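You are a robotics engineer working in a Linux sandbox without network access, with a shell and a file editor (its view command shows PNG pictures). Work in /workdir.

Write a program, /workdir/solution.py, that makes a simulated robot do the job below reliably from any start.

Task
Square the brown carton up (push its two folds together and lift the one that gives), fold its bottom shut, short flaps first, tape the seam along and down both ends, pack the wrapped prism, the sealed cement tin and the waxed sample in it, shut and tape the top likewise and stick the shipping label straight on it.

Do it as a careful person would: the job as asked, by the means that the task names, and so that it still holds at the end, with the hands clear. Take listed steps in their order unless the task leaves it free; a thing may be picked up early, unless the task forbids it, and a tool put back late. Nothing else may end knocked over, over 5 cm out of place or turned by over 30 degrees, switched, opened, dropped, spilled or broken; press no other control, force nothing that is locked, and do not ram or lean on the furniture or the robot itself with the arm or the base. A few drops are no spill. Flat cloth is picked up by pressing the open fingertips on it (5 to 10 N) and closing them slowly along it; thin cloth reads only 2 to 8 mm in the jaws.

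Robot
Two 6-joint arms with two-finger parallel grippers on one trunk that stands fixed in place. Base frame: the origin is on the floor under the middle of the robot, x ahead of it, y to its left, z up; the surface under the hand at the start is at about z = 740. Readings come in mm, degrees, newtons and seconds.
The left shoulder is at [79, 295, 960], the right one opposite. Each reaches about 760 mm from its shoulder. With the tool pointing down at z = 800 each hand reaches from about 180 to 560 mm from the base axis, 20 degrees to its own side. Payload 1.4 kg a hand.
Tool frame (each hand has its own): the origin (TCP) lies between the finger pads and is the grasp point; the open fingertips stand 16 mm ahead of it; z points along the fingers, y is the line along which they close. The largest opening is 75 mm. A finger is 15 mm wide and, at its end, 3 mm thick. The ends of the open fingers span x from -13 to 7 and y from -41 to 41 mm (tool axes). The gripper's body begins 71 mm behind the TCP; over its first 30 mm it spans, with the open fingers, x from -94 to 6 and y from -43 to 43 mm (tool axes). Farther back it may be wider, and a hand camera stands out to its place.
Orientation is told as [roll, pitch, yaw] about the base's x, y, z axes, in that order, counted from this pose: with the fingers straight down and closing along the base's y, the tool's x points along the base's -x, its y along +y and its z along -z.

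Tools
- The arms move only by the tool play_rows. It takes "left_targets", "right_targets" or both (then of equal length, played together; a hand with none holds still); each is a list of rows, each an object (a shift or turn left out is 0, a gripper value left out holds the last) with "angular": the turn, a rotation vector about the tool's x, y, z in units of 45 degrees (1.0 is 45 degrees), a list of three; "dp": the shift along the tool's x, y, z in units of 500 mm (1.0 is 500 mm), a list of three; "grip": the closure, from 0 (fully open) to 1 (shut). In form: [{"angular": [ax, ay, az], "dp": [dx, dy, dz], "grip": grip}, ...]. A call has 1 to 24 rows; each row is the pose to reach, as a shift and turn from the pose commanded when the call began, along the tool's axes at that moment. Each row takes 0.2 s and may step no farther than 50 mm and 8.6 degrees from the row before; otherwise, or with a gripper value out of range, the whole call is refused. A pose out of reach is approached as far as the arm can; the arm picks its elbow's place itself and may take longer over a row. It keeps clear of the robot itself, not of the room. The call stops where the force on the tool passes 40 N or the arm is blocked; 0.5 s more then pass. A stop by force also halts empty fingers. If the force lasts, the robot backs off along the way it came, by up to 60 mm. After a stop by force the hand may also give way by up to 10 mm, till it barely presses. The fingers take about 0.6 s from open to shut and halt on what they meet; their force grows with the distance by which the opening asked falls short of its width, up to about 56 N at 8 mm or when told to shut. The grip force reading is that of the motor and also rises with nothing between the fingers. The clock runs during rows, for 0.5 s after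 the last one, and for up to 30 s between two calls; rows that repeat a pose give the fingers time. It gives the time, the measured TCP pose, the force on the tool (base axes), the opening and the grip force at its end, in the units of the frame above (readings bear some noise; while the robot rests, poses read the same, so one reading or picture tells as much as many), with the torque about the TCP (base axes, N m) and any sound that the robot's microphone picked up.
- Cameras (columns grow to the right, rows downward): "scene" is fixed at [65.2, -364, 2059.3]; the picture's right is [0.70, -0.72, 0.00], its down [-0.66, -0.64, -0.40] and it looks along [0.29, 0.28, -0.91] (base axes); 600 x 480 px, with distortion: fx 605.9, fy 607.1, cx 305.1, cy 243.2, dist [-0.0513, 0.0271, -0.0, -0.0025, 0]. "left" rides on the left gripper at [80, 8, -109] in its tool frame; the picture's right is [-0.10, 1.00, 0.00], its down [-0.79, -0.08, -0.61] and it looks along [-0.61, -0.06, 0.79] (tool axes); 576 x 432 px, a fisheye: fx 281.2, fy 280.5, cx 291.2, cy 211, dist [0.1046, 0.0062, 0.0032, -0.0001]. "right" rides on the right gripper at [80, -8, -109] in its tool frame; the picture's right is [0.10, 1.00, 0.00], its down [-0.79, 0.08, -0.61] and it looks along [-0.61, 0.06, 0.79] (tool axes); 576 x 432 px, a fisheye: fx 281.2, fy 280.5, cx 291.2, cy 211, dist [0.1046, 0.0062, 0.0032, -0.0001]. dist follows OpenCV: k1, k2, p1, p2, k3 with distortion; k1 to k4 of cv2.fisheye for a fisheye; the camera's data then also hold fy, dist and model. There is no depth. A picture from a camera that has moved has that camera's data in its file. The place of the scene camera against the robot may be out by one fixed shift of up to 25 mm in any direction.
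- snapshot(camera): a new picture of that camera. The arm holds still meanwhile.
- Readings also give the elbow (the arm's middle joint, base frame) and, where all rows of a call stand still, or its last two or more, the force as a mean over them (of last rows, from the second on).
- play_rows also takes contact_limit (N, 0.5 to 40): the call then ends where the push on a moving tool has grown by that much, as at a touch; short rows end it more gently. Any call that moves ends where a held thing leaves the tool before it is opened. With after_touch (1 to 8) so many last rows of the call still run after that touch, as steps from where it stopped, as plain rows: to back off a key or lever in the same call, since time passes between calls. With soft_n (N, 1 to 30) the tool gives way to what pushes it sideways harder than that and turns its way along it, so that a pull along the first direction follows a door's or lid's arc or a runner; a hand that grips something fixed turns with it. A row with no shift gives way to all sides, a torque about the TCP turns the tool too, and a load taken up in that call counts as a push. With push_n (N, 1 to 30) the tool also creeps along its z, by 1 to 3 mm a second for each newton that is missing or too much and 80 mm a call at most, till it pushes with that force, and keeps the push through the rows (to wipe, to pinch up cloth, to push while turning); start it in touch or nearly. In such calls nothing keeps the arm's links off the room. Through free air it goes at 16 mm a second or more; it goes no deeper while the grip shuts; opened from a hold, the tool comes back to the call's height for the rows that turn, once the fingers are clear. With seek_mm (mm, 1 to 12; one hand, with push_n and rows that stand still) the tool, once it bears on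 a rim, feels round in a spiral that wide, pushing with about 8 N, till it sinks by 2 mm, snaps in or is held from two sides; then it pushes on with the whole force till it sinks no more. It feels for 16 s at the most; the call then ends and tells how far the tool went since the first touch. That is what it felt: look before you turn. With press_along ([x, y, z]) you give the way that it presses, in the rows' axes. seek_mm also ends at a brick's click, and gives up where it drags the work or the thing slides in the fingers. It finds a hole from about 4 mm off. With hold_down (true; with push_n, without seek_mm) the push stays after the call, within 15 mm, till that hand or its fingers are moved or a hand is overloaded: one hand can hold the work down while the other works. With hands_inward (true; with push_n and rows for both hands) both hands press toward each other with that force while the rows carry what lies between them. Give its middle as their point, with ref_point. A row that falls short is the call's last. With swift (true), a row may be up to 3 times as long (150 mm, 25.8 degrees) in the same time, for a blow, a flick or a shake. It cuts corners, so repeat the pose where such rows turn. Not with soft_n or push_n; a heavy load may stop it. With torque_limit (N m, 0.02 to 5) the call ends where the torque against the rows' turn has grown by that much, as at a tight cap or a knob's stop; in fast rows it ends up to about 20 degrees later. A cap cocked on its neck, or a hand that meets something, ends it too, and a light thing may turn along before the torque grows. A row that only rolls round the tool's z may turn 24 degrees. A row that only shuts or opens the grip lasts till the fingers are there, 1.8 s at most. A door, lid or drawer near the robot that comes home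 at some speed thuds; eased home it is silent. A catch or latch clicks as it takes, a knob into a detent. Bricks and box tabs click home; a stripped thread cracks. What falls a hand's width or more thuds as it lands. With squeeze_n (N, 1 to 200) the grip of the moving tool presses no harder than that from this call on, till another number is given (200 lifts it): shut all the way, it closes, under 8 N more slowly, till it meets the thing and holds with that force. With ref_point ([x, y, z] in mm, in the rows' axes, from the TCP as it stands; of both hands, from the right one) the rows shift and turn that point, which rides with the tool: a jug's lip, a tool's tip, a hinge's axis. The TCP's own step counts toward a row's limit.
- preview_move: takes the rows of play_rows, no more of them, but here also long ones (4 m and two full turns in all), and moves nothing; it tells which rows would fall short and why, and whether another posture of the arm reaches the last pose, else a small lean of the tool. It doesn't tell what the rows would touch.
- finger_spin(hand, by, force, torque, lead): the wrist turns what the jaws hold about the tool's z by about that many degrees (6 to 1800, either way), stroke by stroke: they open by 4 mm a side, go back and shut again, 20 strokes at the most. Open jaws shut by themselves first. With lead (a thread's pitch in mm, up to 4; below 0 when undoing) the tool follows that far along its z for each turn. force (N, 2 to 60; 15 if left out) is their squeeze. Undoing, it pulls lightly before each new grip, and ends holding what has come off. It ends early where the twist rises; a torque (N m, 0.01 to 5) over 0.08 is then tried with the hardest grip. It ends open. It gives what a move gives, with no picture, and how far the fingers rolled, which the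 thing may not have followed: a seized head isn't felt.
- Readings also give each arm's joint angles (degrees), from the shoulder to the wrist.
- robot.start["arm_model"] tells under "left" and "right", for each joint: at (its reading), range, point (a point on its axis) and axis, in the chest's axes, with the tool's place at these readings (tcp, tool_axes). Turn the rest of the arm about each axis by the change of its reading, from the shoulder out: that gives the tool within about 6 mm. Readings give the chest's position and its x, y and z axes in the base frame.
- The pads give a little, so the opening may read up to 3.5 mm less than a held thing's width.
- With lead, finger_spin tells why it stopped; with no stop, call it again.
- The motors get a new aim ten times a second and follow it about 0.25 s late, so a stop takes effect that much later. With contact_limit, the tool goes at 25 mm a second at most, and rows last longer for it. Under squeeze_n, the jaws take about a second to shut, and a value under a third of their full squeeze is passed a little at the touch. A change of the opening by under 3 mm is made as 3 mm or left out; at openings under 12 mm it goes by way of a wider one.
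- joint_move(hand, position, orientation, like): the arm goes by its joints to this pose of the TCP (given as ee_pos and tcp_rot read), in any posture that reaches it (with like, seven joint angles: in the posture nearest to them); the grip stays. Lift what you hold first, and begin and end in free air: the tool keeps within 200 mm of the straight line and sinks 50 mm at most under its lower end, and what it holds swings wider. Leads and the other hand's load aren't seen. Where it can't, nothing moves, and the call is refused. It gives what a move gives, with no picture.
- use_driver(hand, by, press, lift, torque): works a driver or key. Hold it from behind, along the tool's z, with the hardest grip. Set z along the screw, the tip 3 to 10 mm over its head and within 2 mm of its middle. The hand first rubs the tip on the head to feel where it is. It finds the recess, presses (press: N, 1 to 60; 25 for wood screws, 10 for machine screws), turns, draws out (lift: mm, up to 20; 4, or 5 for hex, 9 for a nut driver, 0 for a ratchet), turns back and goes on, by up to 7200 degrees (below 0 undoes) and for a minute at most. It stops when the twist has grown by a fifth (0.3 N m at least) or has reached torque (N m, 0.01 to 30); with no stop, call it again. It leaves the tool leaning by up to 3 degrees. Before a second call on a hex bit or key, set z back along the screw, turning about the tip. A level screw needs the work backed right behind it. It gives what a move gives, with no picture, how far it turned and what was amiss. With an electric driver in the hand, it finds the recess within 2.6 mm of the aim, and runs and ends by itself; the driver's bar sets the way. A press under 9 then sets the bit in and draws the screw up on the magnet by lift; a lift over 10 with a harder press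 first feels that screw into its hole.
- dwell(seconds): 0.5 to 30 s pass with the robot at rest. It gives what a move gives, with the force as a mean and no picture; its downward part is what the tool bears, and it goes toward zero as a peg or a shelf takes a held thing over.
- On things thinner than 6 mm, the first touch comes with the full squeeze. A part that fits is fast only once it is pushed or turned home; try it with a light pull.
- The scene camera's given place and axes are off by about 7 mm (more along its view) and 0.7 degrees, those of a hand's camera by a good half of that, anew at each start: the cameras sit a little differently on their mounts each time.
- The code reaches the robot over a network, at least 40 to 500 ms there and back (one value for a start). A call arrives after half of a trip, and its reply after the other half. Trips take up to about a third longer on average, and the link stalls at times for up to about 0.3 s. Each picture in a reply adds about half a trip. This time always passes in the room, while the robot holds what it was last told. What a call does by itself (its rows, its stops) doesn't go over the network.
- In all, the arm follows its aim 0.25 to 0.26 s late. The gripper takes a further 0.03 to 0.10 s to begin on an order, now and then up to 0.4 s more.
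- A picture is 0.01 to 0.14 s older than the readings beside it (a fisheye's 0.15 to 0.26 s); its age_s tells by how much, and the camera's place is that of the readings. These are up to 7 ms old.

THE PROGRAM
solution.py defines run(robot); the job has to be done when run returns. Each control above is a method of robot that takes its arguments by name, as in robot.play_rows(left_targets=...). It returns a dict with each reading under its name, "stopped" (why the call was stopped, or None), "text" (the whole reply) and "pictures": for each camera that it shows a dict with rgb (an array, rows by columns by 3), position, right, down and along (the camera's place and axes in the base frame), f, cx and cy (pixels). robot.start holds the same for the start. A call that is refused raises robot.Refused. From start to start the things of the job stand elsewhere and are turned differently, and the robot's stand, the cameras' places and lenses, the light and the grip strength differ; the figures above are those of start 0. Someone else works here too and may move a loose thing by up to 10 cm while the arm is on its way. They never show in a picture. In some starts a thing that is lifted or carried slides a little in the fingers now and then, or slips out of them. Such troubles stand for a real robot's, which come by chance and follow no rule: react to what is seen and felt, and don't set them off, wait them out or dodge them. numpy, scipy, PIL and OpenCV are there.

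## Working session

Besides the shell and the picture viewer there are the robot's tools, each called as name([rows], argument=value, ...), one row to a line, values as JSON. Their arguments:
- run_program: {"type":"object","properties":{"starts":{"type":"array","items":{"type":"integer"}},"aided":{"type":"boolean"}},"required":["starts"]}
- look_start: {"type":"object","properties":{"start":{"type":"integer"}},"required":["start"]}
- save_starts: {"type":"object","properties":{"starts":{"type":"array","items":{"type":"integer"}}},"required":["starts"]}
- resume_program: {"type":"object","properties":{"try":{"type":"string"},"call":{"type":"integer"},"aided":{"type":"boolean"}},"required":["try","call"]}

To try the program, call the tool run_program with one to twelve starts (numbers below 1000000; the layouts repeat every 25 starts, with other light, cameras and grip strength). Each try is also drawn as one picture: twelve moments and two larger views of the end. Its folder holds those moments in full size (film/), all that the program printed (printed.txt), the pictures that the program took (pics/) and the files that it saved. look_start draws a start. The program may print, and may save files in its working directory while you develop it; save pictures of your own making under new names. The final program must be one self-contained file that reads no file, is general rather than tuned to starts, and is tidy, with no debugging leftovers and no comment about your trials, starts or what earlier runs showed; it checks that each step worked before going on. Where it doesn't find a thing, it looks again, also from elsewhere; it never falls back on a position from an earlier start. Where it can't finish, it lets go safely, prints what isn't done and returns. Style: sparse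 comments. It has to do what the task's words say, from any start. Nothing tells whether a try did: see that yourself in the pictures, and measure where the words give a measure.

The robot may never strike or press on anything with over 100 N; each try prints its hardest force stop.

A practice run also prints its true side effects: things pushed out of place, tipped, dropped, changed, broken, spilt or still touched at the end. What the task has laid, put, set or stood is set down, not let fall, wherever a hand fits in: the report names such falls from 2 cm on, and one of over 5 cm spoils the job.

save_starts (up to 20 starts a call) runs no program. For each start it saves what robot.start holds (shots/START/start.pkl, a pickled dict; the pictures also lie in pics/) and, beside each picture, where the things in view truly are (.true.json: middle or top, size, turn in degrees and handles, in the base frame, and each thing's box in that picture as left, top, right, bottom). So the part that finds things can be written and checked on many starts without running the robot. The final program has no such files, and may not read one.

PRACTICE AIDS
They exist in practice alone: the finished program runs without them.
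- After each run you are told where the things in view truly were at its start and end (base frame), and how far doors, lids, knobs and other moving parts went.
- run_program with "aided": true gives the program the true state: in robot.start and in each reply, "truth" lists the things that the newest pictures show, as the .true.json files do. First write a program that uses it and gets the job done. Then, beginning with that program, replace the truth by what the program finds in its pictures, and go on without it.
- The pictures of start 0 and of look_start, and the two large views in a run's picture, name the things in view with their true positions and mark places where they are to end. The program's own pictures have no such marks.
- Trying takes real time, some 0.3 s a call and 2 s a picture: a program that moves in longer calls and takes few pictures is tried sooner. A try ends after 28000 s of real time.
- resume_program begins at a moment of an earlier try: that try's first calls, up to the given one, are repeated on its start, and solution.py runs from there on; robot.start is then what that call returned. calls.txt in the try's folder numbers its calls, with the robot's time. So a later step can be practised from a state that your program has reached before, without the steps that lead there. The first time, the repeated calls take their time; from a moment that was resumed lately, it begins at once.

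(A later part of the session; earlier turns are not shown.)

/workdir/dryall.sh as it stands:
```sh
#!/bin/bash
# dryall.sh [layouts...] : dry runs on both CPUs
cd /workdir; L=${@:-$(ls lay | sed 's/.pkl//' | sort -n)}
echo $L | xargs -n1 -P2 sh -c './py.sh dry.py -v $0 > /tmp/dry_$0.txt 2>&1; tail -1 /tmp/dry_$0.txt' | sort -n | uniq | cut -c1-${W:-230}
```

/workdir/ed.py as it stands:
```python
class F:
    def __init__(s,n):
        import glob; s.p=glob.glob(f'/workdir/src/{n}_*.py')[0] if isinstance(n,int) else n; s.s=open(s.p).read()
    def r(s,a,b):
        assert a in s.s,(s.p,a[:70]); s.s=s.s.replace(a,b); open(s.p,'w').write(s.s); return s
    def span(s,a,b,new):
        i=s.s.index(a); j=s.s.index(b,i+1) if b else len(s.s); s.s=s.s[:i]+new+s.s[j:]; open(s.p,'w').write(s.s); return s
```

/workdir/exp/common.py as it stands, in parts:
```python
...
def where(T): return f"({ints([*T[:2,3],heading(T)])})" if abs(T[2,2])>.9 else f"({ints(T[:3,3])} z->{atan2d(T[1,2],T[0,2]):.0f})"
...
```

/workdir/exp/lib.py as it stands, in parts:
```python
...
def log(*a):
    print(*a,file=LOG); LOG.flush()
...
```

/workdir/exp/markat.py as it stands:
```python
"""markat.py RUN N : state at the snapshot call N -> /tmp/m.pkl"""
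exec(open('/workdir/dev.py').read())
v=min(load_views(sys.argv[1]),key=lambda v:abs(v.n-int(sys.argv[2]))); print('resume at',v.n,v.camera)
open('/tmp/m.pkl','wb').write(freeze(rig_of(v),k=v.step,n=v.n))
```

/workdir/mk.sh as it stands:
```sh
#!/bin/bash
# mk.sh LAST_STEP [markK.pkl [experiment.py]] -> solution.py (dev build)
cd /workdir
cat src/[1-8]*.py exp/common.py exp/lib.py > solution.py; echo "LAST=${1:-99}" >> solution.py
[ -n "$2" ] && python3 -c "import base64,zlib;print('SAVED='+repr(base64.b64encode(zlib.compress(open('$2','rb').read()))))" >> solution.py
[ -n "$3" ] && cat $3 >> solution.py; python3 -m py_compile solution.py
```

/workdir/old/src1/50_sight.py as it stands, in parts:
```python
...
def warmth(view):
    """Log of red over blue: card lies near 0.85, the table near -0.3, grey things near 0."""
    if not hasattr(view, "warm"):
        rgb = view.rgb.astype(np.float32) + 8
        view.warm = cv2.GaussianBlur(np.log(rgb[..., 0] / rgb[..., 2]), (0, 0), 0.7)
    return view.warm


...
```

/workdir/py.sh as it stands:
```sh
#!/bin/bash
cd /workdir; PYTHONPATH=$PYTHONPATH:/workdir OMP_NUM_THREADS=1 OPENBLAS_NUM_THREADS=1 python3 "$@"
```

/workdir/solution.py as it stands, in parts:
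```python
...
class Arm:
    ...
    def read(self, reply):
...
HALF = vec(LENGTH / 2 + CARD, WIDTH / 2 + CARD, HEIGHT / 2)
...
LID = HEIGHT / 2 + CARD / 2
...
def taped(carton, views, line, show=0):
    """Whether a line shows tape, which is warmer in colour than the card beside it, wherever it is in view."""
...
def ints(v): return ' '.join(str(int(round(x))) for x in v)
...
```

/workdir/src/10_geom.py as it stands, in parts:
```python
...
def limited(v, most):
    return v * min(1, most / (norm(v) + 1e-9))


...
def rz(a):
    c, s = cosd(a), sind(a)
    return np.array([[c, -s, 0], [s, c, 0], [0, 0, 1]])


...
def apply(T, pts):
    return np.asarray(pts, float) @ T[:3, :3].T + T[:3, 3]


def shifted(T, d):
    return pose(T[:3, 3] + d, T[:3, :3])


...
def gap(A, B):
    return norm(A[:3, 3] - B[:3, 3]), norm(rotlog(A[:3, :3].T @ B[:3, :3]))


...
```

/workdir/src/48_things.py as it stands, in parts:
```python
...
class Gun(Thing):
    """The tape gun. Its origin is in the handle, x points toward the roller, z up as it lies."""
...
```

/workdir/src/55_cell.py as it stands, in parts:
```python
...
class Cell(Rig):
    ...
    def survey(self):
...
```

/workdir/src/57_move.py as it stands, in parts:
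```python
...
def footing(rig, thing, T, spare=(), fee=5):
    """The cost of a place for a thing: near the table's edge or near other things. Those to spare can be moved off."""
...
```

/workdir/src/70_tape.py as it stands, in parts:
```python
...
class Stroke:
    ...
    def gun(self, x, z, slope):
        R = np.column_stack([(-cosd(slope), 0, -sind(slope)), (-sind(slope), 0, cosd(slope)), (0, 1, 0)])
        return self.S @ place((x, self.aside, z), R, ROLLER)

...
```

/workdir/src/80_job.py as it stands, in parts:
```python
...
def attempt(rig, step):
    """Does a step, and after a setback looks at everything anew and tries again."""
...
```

```bash
cd /workdir && cat src/60_square.py src/65_fold.py
```

```text
def prod(C, hand, s, z, tilt, opening):
    """Pose of a hand that leans outward, the outer corner of its upper fingertip at (s, z) across the lying carton."""
    R = C[:3, :3] @ ry(SIDE[hand] * tilt) @ axes(-UP, x=(0, -1, 0))
    return place(apply(C, (s, 0, z)), R, (-3, -SIDE[hand] * np.sign(R[:, 1] @ C[:3, 0]) * (opening / 2 + 3), 16))


def stop_at(C, s=-110, lift=0):
    return prod(C, "left", s, CARD + lift, 35, 0)


def rising(C, corner, opening=12.6):
    """Pose of the right hand at the fold that gives: a fingertip in the crease or, with wide jaws, the fold between them."""
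    s, z = (66, 10) if opening > 20 else (101, CARD)
    return prod(C, "right", s + WIDTH * cosd(corner), z + WIDTH * sind(corner), 30 - corner / 10, opening)


def squaring_cost(rig, C, things):
    poses = {"left": [stop_at(C, -121, 25), stop_at(C, -121), stop_at(C, -150, 60)], "right": [rising(C, a) for a in (3, 30, 60, 90, 120, 147)]}
    corners = np.vstack(Blank.solids(135)["card"])
    swept = wire(((tuple(corners.min(0) + (10, 0, 60)), tuple(corners.max(0) + (0, 0, 45))),))
    tight = room(moved(C, swept), things)
    lying = squared(C, 90)
    return total_of(lambda: 3 * max(0, 20 - tight) + max(0, 30 - rig.inland(apply(C, (-121, 0, 0)))) if tight > 5 else math.inf,
                    lambda: sum(choose(rig, h, [(0, poses[h], h)], things, 5, clear=20)[0] for h in HANDS),
                    lambda: min(100, standing_up(rig, lying, lying.at(C[0, 3] + 15, C[1, 3], heading(C)), things)[0] / 2))


def squared(C, corner):
    return Carton(C @ pose((WIDTH / 2 * cosd(corner), 0, HALF[1]), rx(90)), OPEN)


def square(rig):
    """Pushes the two folds together, lifts the one that gives, and folds the carton over so that it rests square."""
    blank = rig.carton
    if blank.corner == 0:
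        position(rig, squaring_cost, [(430, -90, -92)], dragging, 10)
    if blank.corner < 78:
        make_room(rig, [blank.T], Box(blank.T, (-178, -45, 0), (-110, 95, 40)), Box(blank.T, (-160, -RIM - 5, 0), (-110, RIM + 5, 40)))
        push_folds(rig, blank.T, blank.corner)
        rig.review()
    require(blank.corner > 78, "the carton has not come square")
    rig.carton = squared(blank.T, blank.corner)


def clamp_flat(rig, C, opening):
    """Slides a fingertip of each hand over the table against the folds, pushes hard, and lifts the right one."""
    most = min(30, 25 + 2 * rig.carton.tries)
    rig.carton.tries += 1
    keys = [(0, 11, 0, 0, 4, 0, 4), (2, 11, 0, 0, 4, 0, 4), (10, 0, 0, 16, 3, 16, 2), (14, 0, 0, 16, 3, 16, 2),
            (17, 0, 0, 14, 15, 16, 0), (25, 0, 22, 0.65 * most, 15, most, -1)]
    steps = np.column_stack([np.interp(range(28), [key[0] for key in keys], column) for column in np.transpose(keys)[1:]])
    left, right, higher = rig.arm["left"], rig.arm["right"], 0.0
    for part in (steps[:14], steps[14:]):
        rig.run({"left": [stop_at(C, -110 - off, higher) for off in part[:, 0]],
                 "right": [prod(C, "right", 260 + off, opening / 2 + 3 + lift, 30, opening) for off, lift in part[:, :2]]},
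                push={h: [-SIDE[h] * C[:3, 0] * inward - UP * down for inward, down in part[:, k:k + 2]] for h, k in zip(HANDS, (2, 4))}, rest=0)
        log("   clamp", *[f"{ints((a.now - a.goal)[:3, 3] @ C[:3, :3])} F {ints(a.force @ C[:3, :3])} |" for a in (left, right)])  # dev
        higher = np.clip((left.now - left.goal)[2, 3], 0, 8)
    corner = math.degrees(math.asin(np.clip((apply(right.now, TIP)[2] - TABLE) / WIDTH, 0.2, 0.6)))
    way = between(right.goal, rising(C, corner, opening), 14)
    rig.run({"right": way}, push={"right": list(np.linspace(-C[:3, 0] * most, raising_force(C, corner), len(way) + 1)[1:])}, rest=0)
    return corner


def raising_force(C, corner, newtons=None):
    """A push from the rising fold toward the other one; unless given, as hard as it takes to raise it."""
    newtons = np.interp(corner, (12, 20, 35, 60, 90), (20, 15, 11, 8, 6)) if newtons is None else newtons
    return -unit(C[:3, 0] * (LENGTH + WIDTH * cosd(corner)) + UP * WIDTH * sind(corner)) * newtons


def push_folds(rig, C, corner):
    right, across, push = rig.arm["right"], C[:3, 0], functools.partial(raising_force, C)
    opening = 45 if corner else (12.6, 14, 11.3)[rig.carton.tries % 3]

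    def swing(corners, forces, rest=0):
        rig.run({"right": [rising(C, a, opening) for a in corners]}, push={"right": forces}, rest=rest)
        trace(rig, f"swing {corners[-1]:.0f} {ints((right.now - right.goal)[:3, 3] @ C[:3, :3])}")  # dev

    start = shifted(rising(C, corner * 0.9, opening), across * 16) if corner else prod(C, "right", 271, opening / 2 + 3, 30, opening)
    rig.travel("left", stop_at(C, -121, 25), rig.things(), opening=0)
    rig.travel("right", shifted(start, UP * 30), rig.things(), opening=opening)
    rig.watch(*HANDS)
    rig.trim(*HANDS)
    rig.go_both(stop_at(C, -121), start, mm=5)
    if corner:
        rig.go("left", stop_at(C), mm=4)
        rig.run({"left": [stop_at(C)]}, push={"left": across * 6 - UP * 15})
        swing([corner] * 4, [push(corner, force) for force in (0, 2, 4, 6)])
    else:
        corner = clamp_flat(rig, C, opening)
    trace(rig, f"pushed {corner:.0f}")  # dev
    corners = np.arange(corner, 90, 3)
    swing(corners, [push(a) for a in corners])
    require(right.miss < 35, "the fold has got away from the right hand")
    swing((91, 93, 95), [push(90, 5) - UP * force for force in (3, 7, 10)], 1)
    rig.carton.open_to(90)
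    if (right.now - right.goal)[2, 3] < -12:
        corners = np.arange(90, 25, -4)
        swing(corners, [push(a, np.interp(a, (40, 90), (0, 5))) for a in corners])
        raise Trouble("the right hand has slipped off the fold")
    rig.run({"left": [stop_at(C)] * 2}, push={"left": [across * 2 - UP * 10, UP * 0]})
    rig.go("left", stop_at(C, -150, 60), mm=25)
    rig.park("left")
    corners = np.arange(99, 142, 3)
    swing(corners, [-across * np.interp(a, (100, 125), (2.5, 0)) - UP * np.interp(a, (100, 120, 140), (11, 8, 7)) for a in corners], 2)
    rig.call("dwell", seconds=8)
    corners = np.arange(136, 87, -4)
    swing(corners, [-UP * np.interp(a, (100, 140), (0, 4)) for a in corners], 2)
    rig.go("right", shifted(rising(C, 85), across * 40 + UP * 40))


def tipping(rig, B, things):
    """Holds the carton, shut side up, between two fingertips and lays it on its far end."""
    goal, dice = grounded(B @ pose((15, 0, 0), ry(90)), top=LID), rig.dice()

    @functools.lru_cache(maxsize=None)
    def track(t):
        return shifted(grounded(blend(B, goal, t), top=LID), UP * 10 * sind(180 * t))

    def hold(h, leans, roll, t):
        inward = SIDE[h] * B[:3, 1]
        lean = (leans[0] + t * (leans[1] - leans[0])) @ (np.cross(UP, inward), UP)
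        R = rotvec(lean) @ rotvec(B[:3, 1] * (roll + 95 * t)) @ axes(inward, x=UP)
        return tip_on(apply(track(t), (-25, -SIDE[h] * HALF[1], 15)), R, inward)

    def options(h):
        bodies = {t: [carton_body(track(t), top=LID)] for t in np.linspace(0, 1, 5)}
        for _ in range(400):
            ahead = np.clip(dice.uniform(-10, 33) + dice.normal(0, 5, 2), -10, 33)
            way = functools.partial(hold, h, [vec(dice.uniform(4, 13), -SIDE[h] * a) for a in ahead], dice.uniform(0, 360))
            yield np.abs(ahead).max() / 6, zip(map(way, bodies), bodies.values()), way

    def at(h, t, lift, off):
        return shifted(ways[h](t), UP * lift - SIDE[h] * B[:3, 1] * off)

    def play(steps, rest=1):
        """Steps are (time along the track, lift, distance from the wall, share of the squeeze)."""
        rig.run({h: [at(h, *step[:3]) for step in steps] for h in HANDS}, rest=rest,
                push={h: [SIDE[h] * B[:3, 1] * 7 * step[3] for step in steps] for h in HANDS})
        trace(rig, "tip")  # dev

    def move():
        for h in HANDS:
            rig.travel(h, at(h, 0, 0, 20), rig.things(), opening=0)
        rig.watch()
        rig.trim(*HANDS)
        rig.guesses = [goal]
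        play([(0, 0, off, 0) for off in (15, 10, 6, 3, 0, -2)] + [(0, 0, -2, k / 4) for k in range(1, 5)])
        play([(0, lift, -2, 1) for lift in (5, 12, 20, 25)] + [(t, 25, -2, 1) for t in np.linspace(0, 1, 22)], rest=2)
        play([(1, lift, -2, 1) for lift in (20, 14, 9, 5, 2, 0, -3)] + [(1, -3, -2, k / 4) for k in (3, 2, 1, 0)]
             + [(1, 0, off, 0) for off in (3, 8, 15, 25)])
        rig.carton.T, rig.guesses = goal, [B]

    cost, ways = choose_pair(rig, options, things)
    return cost, ways and move


def tipping_cost(rig, B, things):
    return tipping(rig, B, things)[0]


def tip_over(rig):
    if rig.carton.T[2, 2] > 0.9:
        position(rig, tipping_cost, [(460, -80, -25)], dragging, 60)
        make_room(rig, [rig.carton.T], carton_body(rig.carton.T @ pose((15, 0, -15), ry(90)), RIM + 15, LID + 15))
        move = tipping(rig, rig.carton.T, rig.things(rig.carton))[1]
        require(move, "no hold for turning the carton over")
        move()
        rig.review()
    require(rig.carton.T[2, 2] < 0.1, "the carton has not turned over")
    rig.carton = Carton(rig.carton.T @ pose(R=ry(180)), SHUT)


def astride(B, hand, along, across):
    """Axes of a hand that closes across the seam, leaning inward along it and away from the robot."""
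    return B[:3, :3] @ rx(across) @ ry(SIDE[hand] * along) @ axes(-UP, x=(SIDE[hand], 0, 0))


def against(F, R, radius):
    """Pose of a shut hand that touches the outside of a flap at its middle, with its tip or with its side."""
    T = place(apply(F, (0, 0, radius)), R, TIP)
    p = apply(inv(F) @ T, SHUT_FINGERS)
    height = p[:, 0] + 2 * np.maximum(0, p[:, 2] - FLAP)
    weight = np.exp((height.min() - height) / 2)
    return shifted(T, F[:3, :3] @ (CARD / 2 - height.min(), -weight @ p[:, 1] / weight.sum(), 0))


def overfold(carton):
    """How far the short flaps can be pushed in."""
    return 140 if carton.lower == OPEN else 128


def short_for(rig, B, things):
    last, dice, near = overfold(rig.carton), rig.dice(), wall_plates(B) + flap_plates(B, 1)[2:]

    def touch(h, R, angle, off=0.0):
        F = flap_frame(B, 1, SIDES[0] * SIDE[h], angle)
        return shifted(against(F, R, np.interp(angle, (90, 120), (58, 52))), F[:3, 0] * off)

    def options(h):
        for _ in range(70):
            along, across, spin = dice.uniform((20, -20, -25), (172 - last, 20, 25))
            way = functools.partial(touch, h, astride(B, h, along, across) @ rz(spin))
            yield abs(across) / 5 + abs(spin) / 10, ((way(*at), near) for at in ((0, 15), (50,), (90,), (last,), (65, 70))), way

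    return choose_pair(rig, options, things)


def short_cost(rig, B, things):
    return total_of(lambda: short_for(rig, B, things)[0], lambda: truing_for(rig, B, things)[0] - 12 if rig.carton.lower == OPEN else 0)


def truing_for(rig, B, things):
    return choose_pair(rig, lambda h: pinches(rig.carton, int(h == "left"), [B]), things, (38, 38))


def true_up(rig):
    """Sets the corners square with a pinch on each short flap; askew, the carton would collapse when they are pushed."""
    B = rig.carton.T
    grasps = truing_for(rig, B, rig.things(rig.carton))[1]
    require(grasps, "the short flaps are out of reach")
    above = [B @ grasps[h] @ pose((0, 0, -45)) for h in HANDS]
    for h, T in zip(HANDS, above):
        rig.travel(h, T, rig.things(), opening=38)
    rig.watch()
    rig.trim(*HANDS)
    rig.go_both(*[B @ grasps[h] for h in HANDS], mm=10)
    rig.run({h: [arm.aim] for h, arm in rig.arm.items()}, dict.fromkeys(HANDS, 0), rest=8)
    trace(rig, "trued")  # dev
    require(all(1.2 < arm.opening < 6 for arm in rig.arm.values()), "a short flap is not in the jaws")
    rig.run({h: [arm.aim] for h, arm in rig.arm.items()}, dict.fromkeys(HANDS, 32), rest=2)
    rig.go_both(*above, mm=15)
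    trace(rig, "left")  # dev


def fold_short(rig):
    """Pushes both short flaps in at once, well past shut, and holds them there till their creases have set."""
    position(rig, short_cost, [(440, -30, -90)], carrying, 20)
    carton, B, last = rig.carton, rig.carton.T, overfold(rig.carton)
    ways = short_for(rig, B, rig.things(carton))[1]
    require(ways, "the short flaps are out of reach")

    def force(h, angle):
        return -flap_frame(B, 1, SIDES[0] * SIDE[h], angle)[:3, 0] * np.interp(angle, (0, 30), (0, 4))

    if carton.lower == carton.upper == OPEN:
        true_up(rig)
    for h in HANDS:
        rig.travel(h, ways[h](0, 15), rig.things(), opening=0)
    rig.watch()
    rig.trim(*HANDS)
    rig.go_both(*[ways[h](0) for h in HANDS], mm=5)
    angles = np.linspace(0, last, 29)[1:]
    rig.follow({h: [ways[h](a) for a in angles] for h in HANDS}, {h: [force(h, a) for a in angles] for h in HANDS}, 2, 4)
    carton.fold((80, 80, 0, 0))
    rig.call("dwell", seconds=12)
    trace(rig, f"in {[round(rig.arm[h].miss) for h in HANDS]}")  # dev
    rig.run({h: [ways[h](a, (last - a) / 4) for a in np.linspace(last, 65, 8)] for h in HANDS})
    rig.go_both(*[ways[h](65, 70) for h in HANDS])
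    require(not upstanding(rig), "a short flap has not stayed down")


def upstanding(rig):
    """Looks at everything, and gives the flaps that should lie folded in but are seen standing against the table."""
    views, carton, found = rig.review(), rig.carton, []
    for side, angle in enumerate(carton.upper):
        points = apply(flap_frame(carton.T, 1, SIDES[side], 5), [(0, y, z) for y in range(-60, 61, 10) for z in (45, 55, 65)])
        seen = []
        for view in views:
            eye, px = view.T[:3, 3], view.project(points)
            behind = eye + (points - eye) * (eye[2] - TABLE) / np.maximum(eye[2] - points[:, 2:], 1)
            free = (view.sample(px, clear_of(view, rig.loose(), 4)) > 0.9) & [rig.inland(p) > 25 for p in behind]
            seen += list(view.sample(px, share(view, "card"))[free])
        log("   flap", side, angle, len(seen), round(sum(seen))) if angle and sum(seen) > 2 else 0  # dev
        if angle > 30 and len(seen) > 5 and np.mean(seen) > 0.6:
            found.append(side)
    return found


def spanning(B, tilt, twist, depth):
    """Pose of an open hand with a fingertip on each short flap, leaning away from the far long flap."""
    out = SIDES[2]
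    R = B[:3, :3] @ rz(twist) @ axes(out * sind(tilt) - UP * cosd(tilt), x=-out)
    return place(apply(B, out * (108 * sind(tilt) / cosd(tilt) - 66) + UP * (HEIGHT / 2 - depth)), R, TIP)


def span_for(rig, B, things):
    walls = wall_plates(B)
    ways = [(abs(tilt - 23) / 2 + abs(twist) / 2, functools.partial(spanning, B, tilt, twist)) for tilt in (15, 20, 25, 30) for twist in (0, -8, 8)]
    return choose(rig, "right", [(cost, [way(-95), (way(30), walls)], way) for cost, way in ways], things, 75)


def crease_for(rig, B, side, things):
    body, end = [carton_body(B, top=HEIGHT / 2 - 12)], SIDES[side][1]
    ways = [(abs(slant - 75) / 10, functools.partial(pinch, B, side, end * 100, end * slant, flip, radius=58))
            for slant in range(45, 106, 5) for flip in (1, -1)]
    stations = ((0, 45), (0,), (22,), (45, 45), (45,), (65,), (80,))
    options = ((cost, ((way(*at), body) for at in stations), way) for cost, way in ways)
    opposite = Box(flap_frame(B, 1, SIDES[5 - side], 45 * (side == 3)), (-5, -118, 0), (5, 118, FLAP))
    return choose(rig, "left", options, things + [opposite], 4)


def crease(rig, side):
    """The left hand pinches a long flap by its end and turns it in, so that it comes to rest half shut."""
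    carton, B, left = rig.carton, rig.carton.T, rig.arm["left"]
    way = crease_for(rig, B, side, rig.things(carton))[1]
    require(way, "a long flap is out of reach")

    def turn(start, end):
        angles = np.linspace(start, end, 2 + int(abs(end - start) / 4))[1:]
        shares = np.minimum(1, (angles - rest) / 14) if end > start else (angles - end) / 50
        wrenches = [np.r_[-UP * 4, B[:3, 0] * SIDES[side][1] * (0.41 - 0.25 * sind(a))] * k for a, k in zip(angles, shares)]
        rig.run({"left": [way(a) for a in angles]}, push={"left": wrenches})
        trace(rig, f"turn {end} {ints(gap(left.now, left.goal))}")  # dev

    rest = reached = carton.upper[side]
    take_flap(rig, "left", way(rest))
    for angle in (30, 46, 62, 80):
        if angle > reached and left.miss < 22:
            turn(reached, angle)
            reached = angle
    free = left.miss < 22
    stays = max(rest, 0.67 * (reached - (12.8 if free else 25)))
    carton.fold(carton.upper[:side] + (round(stays),) + carton.upper[side + 1:])
    rig.call("dwell", seconds=4 if free else 0.5)
    turn(reached, stays)
    leave_flap(rig, "left")
    require(free, "a long flap is caught on something")


def fold_long(rig):
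    """Folds the long flaps half in; meanwhile the right hand keeps the short ones out of their way."""
    carton = rig.carton
    position(rig, closing_cost, taping_place(carton), carrying, 30)
    if carton.upper[2] < 40:
        span = span_for(rig, carton.T, rig.things(carton))[1]
        require(span, "the short flaps cannot be held down")
        rig.travel("right", span(-95), rig.things(), opening=75)
        rig.watch("right")
        rig.go("right", span(-25), mm=15)
        rig.trim("right")
        rig.go("right", span(30), mm=6)
        crease(rig, 2)
        rig.go("right", span(-95), mm=15)
        rig.review()
    if carton.upper[3] < 40:
        crease(rig, 3)
    standing = upstanding(rig)
    carton.fold(tuple(angle * (side not in standing) for side, angle in enumerate(carton.upper)))
    require(not standing, "a long flap has not stayed in")


def closing_cost(rig, B, things):
    return total_of(lambda: span_for(rig, B, things)[0], lambda: crease_for(rig, B, 2, things)[0],
                    lambda: crease_for(rig, B, 3, things)[0], lambda: taping_cost(rig, B, things))


def pin_reach(angle):
    return float(np.interp(angle, (45, 85), (37.5, 24)))


def pinning(B, R, angle, lift=0.0):
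    height = HEIGHT / 2 - 0.5 + ((HALF[1] - CARD / 2 - pin_reach(angle)) * cosd(angle) + CARD / 2) / sind(angle)
    return tip_on(apply(B, (-25, 0, height + lift)), R, -UP)


def pin_for(rig, B, things):
    ways = [(abs(lean - 25) / 3, functools.partial(pinning, B, astride(B, "left", lean, 0))) for lean in range(10, 55, 5)]
    return choose(rig, "left", [(cost, [way(40, 25), (way(90), [carton_body(B, top=LID)])], way) for cost, way in ways], things, 75)


def pin_flaps(rig, pin):
    """The left hand presses both long flaps shut, a finger on each."""
    def force(angle):
        return -UP * 840 * np.clip((angle - 40) / 32, 0, 1) * sind(angle) ** 2 / (HALF[1] - CARD / 2 - pin_reach(angle))

    first = rig.carton.upper[2] - 5
    rig.travel("left", pin(first, 25), rig.things(), opening=2 * pin_reach(first))
    rig.watch("left")
    rig.trim("left")
    rig.go("left", pin(first), mm=8)
    angles = [*np.linspace(40, 90, 14), 90, 90]
    rig.follow({"left": [pin(max(a, first)) for a in angles]}, {"left": [force(a) for a in angles[:-1]] + [force(90) - UP * 4]}, 4, 2,
               [2 * pin_reach(max(a, first)) for a in angles])
    _, aside, above = (rig.arm["left"].now - pin(90))[:3, 3] @ rig.carton.T[:3, :3]
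    trace(rig, f"pin {aside:.0f} {above:.0f}")  # dev
    require(abs(aside) < 9 and -25 < above < 4, "the long flaps are not pressed shut")
```

```bash
cd /workdir && cat src/72_pack.py src/74_label.py; cat exp/lib.py
```

```text
FLOOR = -LID + 2 * CARD + 0.5


@functools.lru_cache(maxsize=None)
def stowages(hand, item, tin_end):
    """Ways (cost, tilt, hand's pose, item's pose) to set the prism by the far wall, the tin at one end and the sample beside it."""
    tool, dice, found = hand_balls(hand, item.width + 5), np.random.default_rng(0), []
    near = [Box(pose(side * (HALF - CARD + 200)), (-200, -200, -200), (200, 200, RIM)) for side in SIDES]
    near += [Box(pose(), (-110, 28, -60), (110, 75, FLOOR + 40)), Box(pose(), (tin_end * 35, -75, -60), (tin_end * 110, 75, FLOOR + 40))][:item.slot]
    side, leans = (-1, [-9, -4, 3]) if item.slot else (1, [20])
    for tilt, lean, end in itertools.product(item.tilts, leans, (1, -1)):
        def cost(v):
            x, y, yaw = v
            T = pose((end * x, side * y, FLOOR + item.width / 2 * abs(sind(lean)) + 20 * cosd(lean)), rz(yaw) @ rx(side * lean) @ rz(90 - 90 * end))
            P, rest = T @ item.grasp(tilt), pose((end * x, side * (y + lean / 3), FLOOR + 20), rz(yaw))
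            tight = min(room(moved(P, tool), near), room(moved(T, item.balls), near) - 2, tin_end * end * x - 52 if item.slot == 1 else 99)
            return max(0, 10 - tight) ** 2 / 3, tilt, P, rest

        x = np.interp(tilt, (-35, -20, 0, 15, 25), (-60, -38, -6, 18, 45))
        found.append(search(dice, cost, (x, 18 + lean, 0), (8, 4, 6), 150) if item.slot else search(dice, cost, (x, 41, 0), (6, 0, 2), 20))
    return [way for way in found if way[0] < 25]


def way_in(B, P):
    """The hand's poses from above the carton down to P."""
    entry = shifted(P, vec(0, -0.8 * apply(P, (0, 0, -45))[1], 0))
    return [B @ T for T in (shifted(entry, UP * 195), shifted(entry, UP * 75), shifted(P, UP * 50), P)]


def stow_for(rig, hand, item, B, things, picks):
    """The best way into the carton; picks gives the cost of taking the item at each tilt."""
    arm, near, options = rig.arm[hand], flap_plates(B, 1), []
    for cost, tilt, P, rest in stowages(hand, item, rig.tin_end):
        tight = room(arm_balls(hand, ik(hand, B @ P)[0]), near)
        options.append((cost + picks.get(tilt, 0) + max(0, 12 - tight) ** 2 / 4, way_in(B, P), (tilt, P, rest)))
    return choose(rig, hand, [option for option in options if option[0] < 200], things, item.width)


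def packing_cost(rig, B, things):
    hand, around, waiting = rig.packer, things + rig.carton.body(B), [item for item in rig.items if not item.packed]
    return total_of(lambda: sum(stow_for(rig, hand, item, B, things, {})[0] for item in waiting),
                    lambda: sum(min(8, hold_for(rig, hand, item, item.grasps(item.tilts, [0]), item.T, things=around)[0]) for item in waiting))


def pack_for(rig, item, T, spare=()):
    """The best way for an item from the pose T into the carton, if need be once those to spare have been moved."""
    def plan(hand):
        picks = {tilt: hold_for(rig, hand, item, item.grasps([tilt], [0]), T, things=rig.things(item, *spare)) for tilt in item.tilts}
        cost, way = stow_for(rig, hand, item, rig.carton.T, rig.things(rig.carton, item), {tilt: pick[0] for tilt, pick in picks.items()})
        return cost, way and (hand, picks[way[0]][1], *way[1:])

    return cheapest(map(plan, HANDS))


def lay_ready(rig, item):
    """Where an item cannot be taken in a way that fits into the carton, lays it where it can."""
    here, others = pack_for(rig, item, item.T)[0], [other for other in rig.items if other is not item]
    if here > 40:
        there, goal = item_place(rig, item, lambda T: pack_for(rig, item, T, others)[0], others)
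        log("   ready", item.name, round(min(here, 999)), goal is not None and where(goal), round(min(there, 999)))  # dev
        if there + 10 < here:
            make_room(rig, [rig.carton.T], Balls(moved(goal, item.balls + (0, 0, 0, 30))), but=item)
            if there + 10 < pack_for(rig, item, item.T)[0]:
                shift_item(rig, item, goal)


def lower_in(rig, hand, way, aside):
    """Lowers what the hand holds, further aside each time that it is held up. Gives how far short it ends."""
    arm = rig.arm[hand]
    for mm in (3, 8, 12):
        rig.go(hand, shifted(way[2], aside * mm), mm=12)
        rig.trim(hand, tries=1)
        rig.go(hand, shifted(way[3], aside * mm), mm=7, rest=2)
        trace(rig, f"down {ints((arm.now - arm.goal)[:3, 3])}")  # dev
        if (arm.now - arm.goal)[2, 3] < 9:
            break
    return (arm.now - arm.goal)[2, 3]


def pack(rig, slot):
    carton, item = rig.carton, rig.items[slot]
    if item.packed:
        return
    if carton.T[2, 2] < 0.9 or pack_for(rig, item, item.T)[0] > 40:
        position(rig, packing_cost, [PACKING_PLACE[rig.packer]], carrying, 50)
    lay_ready(rig, item)
    cost, way = pack_for(rig, item, item.T)
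    if not way:
        rig.packer = rig.other(rig.packer).hand
    require(way, f"no way to pack the {item.name}")
    hand, grasp, P, rest = way
    log("pack", item.name, hand, round(cost), ints(rest[:2, 3]))  # dev
    arm, way = rig.arm[hand], way_in(carton.T, P)
    take(rig, hand, item, grasp)
    item.tries += 1
    rig.go(hand, from_above(arm.goal)[0], mm=12)
    rig.travel(hand, way[0], rig.things(), speed=0.7)
    rig.watch()
    rig.trim(hand)
    rig.go(hand, way[1], mm=15)
    short = lower_in(rig, hand, way, -carton.T[:3, 1] * (slot > 0))
    require(short < (48 if slot and item.tries > 3 else 16), f"the {item.name} does not go down into the carton")
    arm.hold(None)
    item.loose = True
    rig.go(hand, shifted(arm.goal, UP * max(0, short - 6)), rest=0)
    rig.grip(hand, item.width + 9)
    out = arm.goal @ pose((0, 0, -25))
    rig.go(hand, out, way[1] @ pose((0, 0, -25)), shifted(way[0] @ pose((0, 0, -25)), -UP * 20), mm=12)
    rig.look_inside(item, [rig.look(hand)])
    dev_found(rig, item, 1, carton.T @ rest, "in")  # dev
    require(item.packed, f"the {item.name} is not in the carton")
    rig.review()


LAYING = ((-36, 110), (-32, 78), (-34, 66), (-40, 54), (-47, 42))
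LEAVING = (-80, 45)


def label_grasp(yaw, flip):
    return place((0, 8, 0), rz(yaw) @ axes((0, 1, 0), y=(0, 0, flip)), (-3, 0, 8))


def peeling(feeder, grasp, pitch):
    """The hand's poses as it comes to the label's free end, takes it, and pulls it off."""
    P = feeder @ pose((0, -30, 0), rx(-pitch)) @ pose((0, -26, 0)) @ grasp
    return [shifted(P, feeder[:3, :3] @ off) for off in ((0, -45, 0), (0, 0, 0), (0, -25, 20), (0, -55, 70))]


def laying(S, grasp, x, z):
    return S @ pose((x, 0, z), rz(-90) @ rx(-20)) @ grasp


def label_places(B):
    """Poses for the label: lengthwise on a long flap, x toward the end that is laid first."""
    return [B @ pose((0, y, LID), rz(turn)) for y, turn in itertools.product((-24, 24), (0, 180))]


def lay_for(rig, hand, grasps, B, things):
    """The best place for the label, grasp on it, and axes of the other hand, which presses it on."""
    body, dice, plans = [carton_body(B, LID, LID)], rig.dice(), []
    for S in label_places(B):
        def options(h):
            if h == hand:
                return [(cost, [laying(S, way[0], *at) for at in (LAYING[0], LAYING[-1], LEAVING)], way) for cost, way in grasps]
            return [(25 * (1 + R[2, 2]), [(tip_on(apply(S, at), R, -UP), body) for at in ((85, 0, 50), (42, 0, 0), (-42, 0, 0))], R)
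                    for R in (leaning(dice, -UP, 38) for _ in range(60))]

        cost, ways = choose_pair(rig, options, things)
        plans.append((cost, ways and (S, ways[hand], ways[rig.other(hand).hand])))
    return cheapest(plans)


def label_for(rig, B, things):
    plans = []
    for hand in HANDS:
        ways = [(abs(yaw) / 8 + pitch / 8, (label_grasp(yaw, flip), pitch)) for yaw in range(-60, 61, 12) for flip in (1, -1) for pitch in (0, 14, 26)]
        options = [(cost, peeling(rig.feeder.T, *way), way) for cost, way in ways]
        around = rig.things(rig.feeder, rig.carton) + [carton_body(B, LID, LID)]
        grasps = [found[:2] for found in rank(rig, hand, options, around, 36, 30)]
        cost, way = lay_for(rig, hand, grasps, B, things) if grasps else NO_PLAN
        plans.append((cost, way and (hand, way[1])))
    return cheapest(plans)


def label_cost(rig, B, things):
    return label_for(rig, B, things)[0]


def take_label(rig):
    position(rig, label_cost, [(480, -90, -60)], dragging, 30)
    way = label_for(rig, rig.carton.T, rig.things(rig.carton))[1]
    require(way, "the label is out of reach")
    hand, (grasp, pitch) = way
    rig.travel(hand, peeling(rig.feeder.T, grasp, pitch)[0], rig.things(), opening=30 + pitch / 2)
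    rig.watch()
    rig.trim(hand)
    rig.look(hand); log("label", hand, grasp[:3, 2], grasp[2, 1], pitch)  # dev
    poses = peeling(rig.feeder.T, grasp, pitch)
    rig.go(hand, poses[1], mm=8)
    rig.grip(hand, 0)
    log("   opening", rig.arm[hand].opening)  # dev
    require(rig.arm[hand].opening < 3, "the jaws have not shut on the label")
    rig.arm[hand].hold(rig.label, grasp)
    rig.label.grasp = grasp
    rig.go(hand, *poses[2:], mm=5)


def confirm_taken(rig, views):
    """Makes sure that the label has left the feeder."""
    feeder = rig.feeder
    waiting = shows(Feeder(), past(views, feeder, rig.loose(feeder)), feeder.T, "white") > 0.45
    log("   on feeder", round(shows(Feeder(), past(views, feeder, rig.loose(feeder)), feeder.T, "white"), 2))  # dev
    if waiting:
        rig.label.grasp = None
        for arm in rig.arm.values():
            arm.hold(None)
    feeder.show_label(waiting)
    require(not waiting, "the label is still on the feeder")


def stick_label(rig):
    """One hand lays the label's far end on the lid, the other presses it on and wipes it down."""
    arm = next(arm for arm in rig.arm.values() if arm.held)
    hand, other = arm.hand, rig.other(arm.hand).hand
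    arm.hold(rig.label)
    way = lay_for(rig, hand, [(0, [rig.label.grasp])], rig.carton.T, rig.things(rig.carton))[1]
    arm.hold(rig.label, rig.label.grasp)
    require(way, "the lid is out of reach")
    S, (grasp,), R = way

    def tip(x, z=0.0):
        return tip_on(apply(S, (x, 0, z)), R, -UP)

    def press(x):
        rig.go(other, tip(x, 30))
        rig.go(other, tip(x), mm=6)
        rig.run({other: [tip(x)] * 2}, push={other: [-UP * 4, -UP * 7]}, rest=3)

    rig.travel(hand, laying(S, grasp, *LAYING[0]), rig.things(), speed=0.6)
    confirm_taken(rig, [rig.look("scene")])
    rig.watch(other)
    arm.hold(rig.label)
    rig.travel(other, tip(85, 50), rig.things(), opening=0)
    rig.trim(hand)
    rig.look(hand)  # dev
    rig.go(hand, *[laying(S, grasp, *at) for at in LAYING[1:]], mm=4)
    trace(rig, "laid"); rig.look(other)  # dev
    press(42)
    arm.hold(None)
    rig.grip(hand, 10)
    rig.go(hand, laying(S, grasp, *LEAVING), mm=5)
    rig.park(hand)
    for x in (14, -14, -42):
        rig.go(other, tip(x + 28), tip(x + 28, 35), mm=12)
        press(x)
        rig.look(other)  # dev
    rig.go(other, tip(-42), tip(-42, 50))


def labelled(rig):
    views, B = rig.review(), rig.carton.T
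    confirm_taken(rig, views)
    score, T = likeliest(track(rig.label, views[:1], S) for S in label_places(B)[::2])
    log("   label", round(score, 2), T is not None and off(rig.label, T, B), "true", off(rig.label, true_pose(rig.label, DEV["truth"]), true_pose(rig.carton, DEV["truth"])))  # dev
    return score > 0.45 and abs(wrap(heading(T) - heading(B), 180)) < 10 and (np.abs(apply(inv(B), T[:3, 3]))[:2] < (60, 46)).all()


def label(rig):
    if rig.label.grasp is None:
        take_label(rig)
    if any(arm.held for arm in rig.arm.values()):
        stick_label(rig)
    require(labelled(rig), "the label is not straight on the lid")
LOG=open('log.txt','w')
DEV={'n':0,'truth':{},'now':{},'clock':0,'views':[]}
def log(*a):
    print(*a,file=LOG); LOG.flush()
def dev_reply(rig,name,reply):
    DEV['n']+=1; DEV['clock']=reply.get('clock',DEV['clock']); DEV['last']=reply
    if name=='snapshot': DEV['now']={t['name']:t for t in reply.get('truth',[]) or []}; DEV['truth'].update(DEV['now'])
    else: DEV['truth']={}
def dev_view(rig,view):
    DEV['views'].append({**{k:x for k,x in vars(view).items() if k!='rgb'},'shares':{},'clear':(view.clear*255).astype(np.uint8),'n':DEV['n'],'truth':DEV['now'],'step':DEV['step'],'state':freeze(rig)})
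def dev_reach(arm,path):
    sp=[(arm.solve(p)[1],k) for k,p in enumerate(path) if np.ndim(p)==2]
    if sp and min(sp)[0]<-1: log('!! spare',arm.hand,round(min(sp)[0],1),ints(arm.solve(path[min(sp)[1]])[0]))
def dev_moved(rig,hands,r):
    extra=[l for l in r['text'].split('\n') if l and not l.startswith(('stops so','hardest press','left_','right_','clock','chest','left joints','right joints'))]
    if all(l.startswith('heard') for l in extra): print(*[l[7:] for l in extra],end=' '*len(extra),file=LOG)
    else: log('!!',DEV['n'],[l[:130] for l in extra])
def dev_found(rig,thing,score,T,note=''):
    P=true_pose(thing,DEV['truth']); o=off(thing,T,P)
    if note or score<.55 or (o!='?' and max(abs(int(x)) for x in o.split())>5): log('   ',note or 'saw',DEV['n'],thing.name,f'{score:.2f}',T is not None and where(T),'err',o)
def trace(rig,name=''):
    if DEV['aided']: rig.look('scene')
    B,th=truth_box(DEV['now']); P=true_pose(rig.carton,DEV['now'])
    log('  ',name,f"#{DEV['n']}",*([] if P is None else[f'th {th:.0f} off',ints((inv(rig.carton.T)@P)[:3,3]),'rot',ints(rotlog((inv(rig.carton.T)@P)[:3,:3])),flaps(DEV['now'])]))
def dev_trouble(rig,t):
    if isinstance(t,rig.robot.Refused): DEV['n']+=1
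    log('TROUBLE',DEV['n'],t,[f.name for f in traceback.extract_tb(t.__traceback__)][1:-1])
def run(robot):
    rig=Cell(robot); first=0; DEV['aided']='truth' in robot.start; DEV['step']=0
    if 'SAVED' in globals():
        x=thaw(rig,zlib.decompress(base64.b64decode(SAVED))); first,DEV['n']=x['k'],x['n']
        if 'left_ee_pos' in robot.start:
            for a in rig.arm.values(): a.read(robot.start)
    try:
        if 'main' in globals(): main(rig)
        else:
          for k,(name,step) in list(enumerate(STEPS))[first:]:
            open(f'mark{k}.pkl','wb').write(freeze(rig,k=k,n=DEV['n'])); DEV['step']=k
            log(f"== {k} {name} #{DEV['n']} t{DEV['clock']:.0f} cpu{time.process_time():.0f}",*([f"th {truth_box(DEV['truth'])[1]:.0f}",flaps(DEV['truth'])] if k>2 and DEV['aided'] else []))
            if k>LAST: break
            if not attempt(rig,step): log('FAILED',name); attempt(rig,let_go); break
          else: log('DONE',f"#{DEV['n']} t{DEV['clock']:.0f}")
    except Exception: log(traceback.format_exc()[-900:])
    open('views.z','wb').write(zlib.compress(pickle.dumps(DEV['views']),1))
```

```bash
cd /workdir && cat > /tmp/e.py <<'EOF'
from ed import F
F(70).r('''    pull = limited(apply(gun.home, Gun.hub) - hub, 130)
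''','''    pull = min((rz(turn) @ (far, 0, 0) for turn in range(0, 360, 20) for far in (70, 130)),
               key=lambda pull: footing(rig, gun, shifted(gun.T, pull)) + gap(shifted(gun.T, pull), gun.home)[0] / 5)
''')
EOF
PYTHONPATH=. python3 /tmp/e.py; ./py.sh exp/markat.py 114_start14 278; cat > /tmp/x.py <<'EOF'
def main(rig):
    rig.survey(); log('home',where(rig.gun.home)); log(attempt(rig,tape))
EOF
./mk.sh 5 /tmp/m.pkl /tmp/x.py; ls runs | tail -5; df -h /workdir | tail -1
```

```text
resume at 278 right
114_start9
115_start9
116_start12
117_start12
118_start14
/dev/vda        252G  5.6G   76G   7% /
```

resume_program(try="114_start14", call=278, aided=true)

```text
start 14: the program ran to its end; ended at 825 s after 149 calls; force stops 1, the hardest at 40 N; side effects: none; picture: runs/119_start14/film.png
truly, at the start (base frame, mm): wrapped prism middle [375.0, 96.0, 760.0], turned -91.0 degrees; brown carton inside top [477.0, -168.0, 818.0], turned -129.0 degrees; sealed cement tin middle [493.0, 70.0, 760.0], turned -174.0 degrees; waxed sample middle [643.0, 181.0, 760.0], turned -56.0 degrees; shipping label middle [659.0, 38.0, 815.0], turned -115.0 degrees; brown carton back bottom flap middle [349.0, -257.0, 751.0], turned to 0.0 degrees (shut 90.0, open 0.0); brown carton right bottom flap middle [330.0, -287.0, 744.0], turned to -0.0 degrees (shut 90.0, open 0.0); brown carton front bottom flap middle [442.0, -140.0, 742.0], turned to 0.0 degrees (shut 90.0, open 0.0); brown carton left bottom flap middle [467.0, -115.0, 748.0], turned to 0.0 degrees (shut 90.0, open 0.0); brown carton back wall middle [418.0, -313.0, 751.0], turned to 178.0 degrees (shut 90.0, open 0.0); brown carton left wall middle [533.0, -168.0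, 748.0], turned to 2.0 degrees (shut 90.0, open 0.0); brown carton back top flap middle [487.0, -368.0, 751.0], turned to 0.0 degrees (shut 90.0, open 0.0); label feeder middle [682.0, 27.0, 777.0], turned -115.0 degrees; brown carton front top flap middle [581.0, -251.0, 742.0], turned to 0.0 degrees (shut 90.0, open 0.0); brown carton left top flap middle [600.0, -221.0, 748.0], turned to 0.0 degrees (shut 90.0, open 0.0)
truly, at the end (base frame, mm): brown carton middle [401.0, -169.0, 866.0], turned -25.0 degrees; wrapped prism middle [428.0, 312.0, 760.0], turned -86.0 degrees; brown carton inside top [434.0, -100.0, 911.0], turned -25.0 degrees; sealed cement tin middle [520.0, 201.0, 760.0], turned -169.0 degrees; waxed sample middle [643.0, 181.0, 760.0], turned -56.0 degrees; shipping label middle [659.0, 38.0, 815.0], turned -115.0 degrees; red tape gun middle [450.0, -518.0, 769.0], turned 46.0 degrees; brown carton front bottom flap middle [417.0, -135.0, 917.0], turned to 90.2 degrees (shut 90.0, open 0.0); brown carton front top flap middle [401.0, -168.0, 778.0], turned to 2.0 degrees (shut 90.0, open 0.0); brown carton left bottom flap middle [368.0, -69.0, 913.0], turned to 90.0 degrees (shut 90.0, open 0.0); brown carton right bottom flap middle [501.0, -131.0, 913.0], turned to 90.0 degrees (shut 90.0, open 0.0)
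truly, parts that move: brown carton back bottom flap turns from 90 (shut) to 0 (open) degrees: 0 at the start, 0 to 90.3 on the way, 90.3 at the end; brown carton right bottom flap turns from 90 (shut) to 0 (open) degrees: -0 at the start, -0 to 90 on the way, 90 at the end; brown carton front bottom flap turns from 90 (shut) to 0 (open) degrees: 0 at the start, 0 to 90.3 on the way, 90.2 at the end; brown carton left bottom flap turns from 90 (shut) to 0 (open) degrees: 0 at the start, 0 to 90 on the way, 90 at the end; brown carton back wall turns from 90 (shut) to 0 (open) degrees: 178 at the start, 90.6 to 178 on the way, 90.6 at the end; brown carton left wall turns from 90 (shut) to 0 (open) degrees: 2 at the start, 2 to 89.4 on the way, 89.4 at the end; brown carton back top flap turns from 90 (shut) to 0 (open) degrees: 0 at the start, -1.1 to 0 on the way, -0.9 at the end; brown carton front top flap turns from 90 (shut) to 0 (open) degrees: 0 at the start, 0 to 2 on the way, 2 at the end
setback: stopped in row 9 (right hand): the force on the tool passed its limit at 40 N (the readings are from after the stop); the commanded pose is now the measured one
setback: the tape gun is not in the jaws
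```

```bash
cd /workdir && cut -c1-200 runs/119_start14/log.txt | head -60
```

```text
home (392 -590 11)
position taping_cost (432 -102 -25) here 20
gun (676 -548 103) 999 to False 999
!! 286 ['stopped in row 9 (right hand): the force on the tool passed its limit at 40 N (the readings are from after the stop); the commande']
TROUBLE 286 stopped in row 9 (right hand): the force on the tool passed its limit at 40 N (the readings are from after the stop); the commanded pose is now the measured one ['tape', 'ready_gun', 'retu
position taping_cost (432 -102 -25) here 19
gun (667 -547 104) 999 to (392 -590 45) 63
    own 297 tape gun 0.76 (666 -549 104) err -2 5 0 1
   took tape gun 0.0
TROUBLE 302 the tape gun is not in the jaws ['tape', 'ready_gun', 'move_gun', 'take']
position taping_cost (432 -102 -25) here 23
gun (699 -555 105) 999 to False 999
   drawn (577 -546 104)
    own 324 tape gun 0.81 (576 -544 103) err 3 4 0 0
   took tape gun 22.0
    own 338 tape gun 0.88 (436 -604 33) err -3 0 0 0
   took tape gun 21.8
gun (395 -589 12) 999 to (392 -590 45) 4
    own 349 tape gun 0.86 (392 -589 11) err -5 0 0 0
   took tape gun 21.8
    own 361 tape gun 0.84 (395 -592 44) err -1 2 0 0
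   took tape gun 21.8
   follow -4 0 -1 [ 0.6 -0.  -0.2]
   follow -6 1 -3 [ 1.4 -0.1 -0.3]
   follow -7 1 -5 [ 2.1 -0.2 -0.1]
   follow -7 2 -8 [ 2.6 -0.3  0.5]
   follow -7 3 -13 [ 2.6 -0.3  2. ]
   follow -6 1 -10 [ 2.6 -0.3  3. ]
   follow -6 1 -3 [ 3.  -0.3  2.6]
   follow -7 1 -4 [ 3.3 -0.4  2.3]
   pin 1 -4 #380 th 89 off 1 4 0 rot 0 0 0 90 90 90 90/- 1 - 0
   hold [1.7 1.2 0.1 0.2] 0.85
   gun -126 -56 92 6 0 at -121 2 -67 F -9 0 -3
rip    gun -126 -36 92 6 1 at -125 1 -46 F -6 1 -6
rip, rip    gun -98 19 90 0 0 at -92 1 10 F -5 -2 -2
rip, rip    gun -42 12 83 0 -7 at -43 1 7 F -3 0 4
   on #388 th 89 off 1 3 0 rot 0 0 0 90 90 90 90/- 1 - -1
   hold [0.7 0.2 0.1 0. ] 0.85
rip, rip, rip, rip    gun 90 12 42 0 -7 at 95 -6 10 F 0 0 4
   gun 90 12 42 0 -7 at 95 -6 10 F 0 0 4
   hold [ 0.1  0.1  0.1 -0.2] 0.85
   held #399 th 89 off 1 3 0 rot 0 0 0 90 90 90 90/- 1 - -1
   gun 128 -18 36 0 -1 at 128 1 -23 F -1 0 -1
rip    gun 126 -20 36 -5 -1 at 118 6 -22 F 3 0 -2
   gun 125 -36 36 -6 -1 at 118 4 -37 F 4 1 -2
rip    gun 124 -44 36 -6 -1 at 117 0 -42 F 5 0 -2
   gun 123 -51 36 -6 -1 at 117 -1 -48 F 6 1 -2
   gun 122 -57 36 -6 -1 at 117 -1 -55 F 6 1 -1
snap    gun 122 -57 60 -4 -1 at 120 -11 -53 F 7 0 -3
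   gun 150 -57 60 0 0 at 149 -9 -57 F -1 -2 -5
   cut 3 #408 th 89 off 1 3 0 rot 0 0 0 90 90 90 90/- 1 - -1
   tail 6 1 0 0 0
True
```

```bash
cd /workdir && cat > /tmp/e.py <<'EOF'
from ed import F
F(70).r('''    taped(carton, views, [(-HALF[0], 0, LID - down) for down in range(5, 100, 10)], 1)  # dev
''','').r('def taped(carton, views, line, show=0):','def taped(carton, views, line):').r('''        if show: log("   tail", ints(10 * (warmth[:, :3].max(1) - np.median(warmth[:, 3:], 1))))  # dev
''','''        if len(line) < 20: log("   tail", ints(10 * (warmth[:, :3].max(1) - np.median(warmth[:, 3:], 1))))  # dev
''')
EOF
PYTHONPATH=. python3 /tmp/e.py
cat > final.sh <<'EOF'
#!/bin/bash
# final.sh -> solution.py without development lines; lists unused / undefined names
cd /workdir
cat src/[1-8]*.py | grep -v '# dev$' > solution.py
python3 - <<'PY'
import ast, builtins, re, collections
s=open('solution.py').read(); t=ast.parse(s)
words=collections.Counter(re.findall(r'[A-Za-z_]\w*',s))
defs=set()
for n in ast.walk(t):
    if isinstance(n,(ast.FunctionDef,ast.ClassDef)): defs.add(n.name)
    elif isinstance(n,ast.Name) and isinstance(n.ctx,ast.Store): defs.add(n.id)
    elif isinstance(n,ast.arg): defs.add(n.arg)
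    elif isinstance(n,ast.alias): defs.add((n.asname or n.name).split('.')[0])
    elif isinstance(n,ast.ExceptHandler) and n.name: defs.add(n.name)
    elif isinstance(n,ast.Attribute) and isinstance(n.ctx,ast.Store): defs.add(n.attr)
print('unused',sorted(d for d in defs if words[d]<2 and d not in('run','__init__')))
print('undefined',sorted({n.id for n in ast.walk(t) if isinstance(n,ast.Name) and n.id not in defs and not hasattr(builtins,n.id)}))
print(len(s.splitlines()),'lines, longest',max(map(len,s.splitlines())))
PY
EOF
chmod +x final.sh; ./final.sh; timeout 500 ./dryall.sh 4 11 2>&1 | tail -8
```

```text
unused ['moment', 'why']
undefined []
2815 lines, longest 152
4 (413 -144 -86)19 S (420 -9 -90)4 (466 -119 -28)31 G (402 37 -94)54 (413 31 -94)3 (498 -191 -66)12 (476 -149 -53)18 81s 1021s
11 S S S (467 -128 -97)26 (496 -58 -82)30 (485 -88 -16)76 G S (450 -288 -106)56 S (496 -65 -98)7 (537 -173 -53)12 (533 -176 -55)8 116s 1188s
```

```bash
cd /workdir && cat > /tmp/e.py <<'EOF'
from ed import F
F(40).r('''        self.moment = np.array(reply[h + "_moment"], float)
''','').r('except self.robot.Refused as why:','except self.robot.Refused:').r('log("resync refused", why)','log("resync refused")')
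EOF
PYTHONPATH=. python3 /tmp/e.py; ./mk.sh 99
```

```text
(no output)
```

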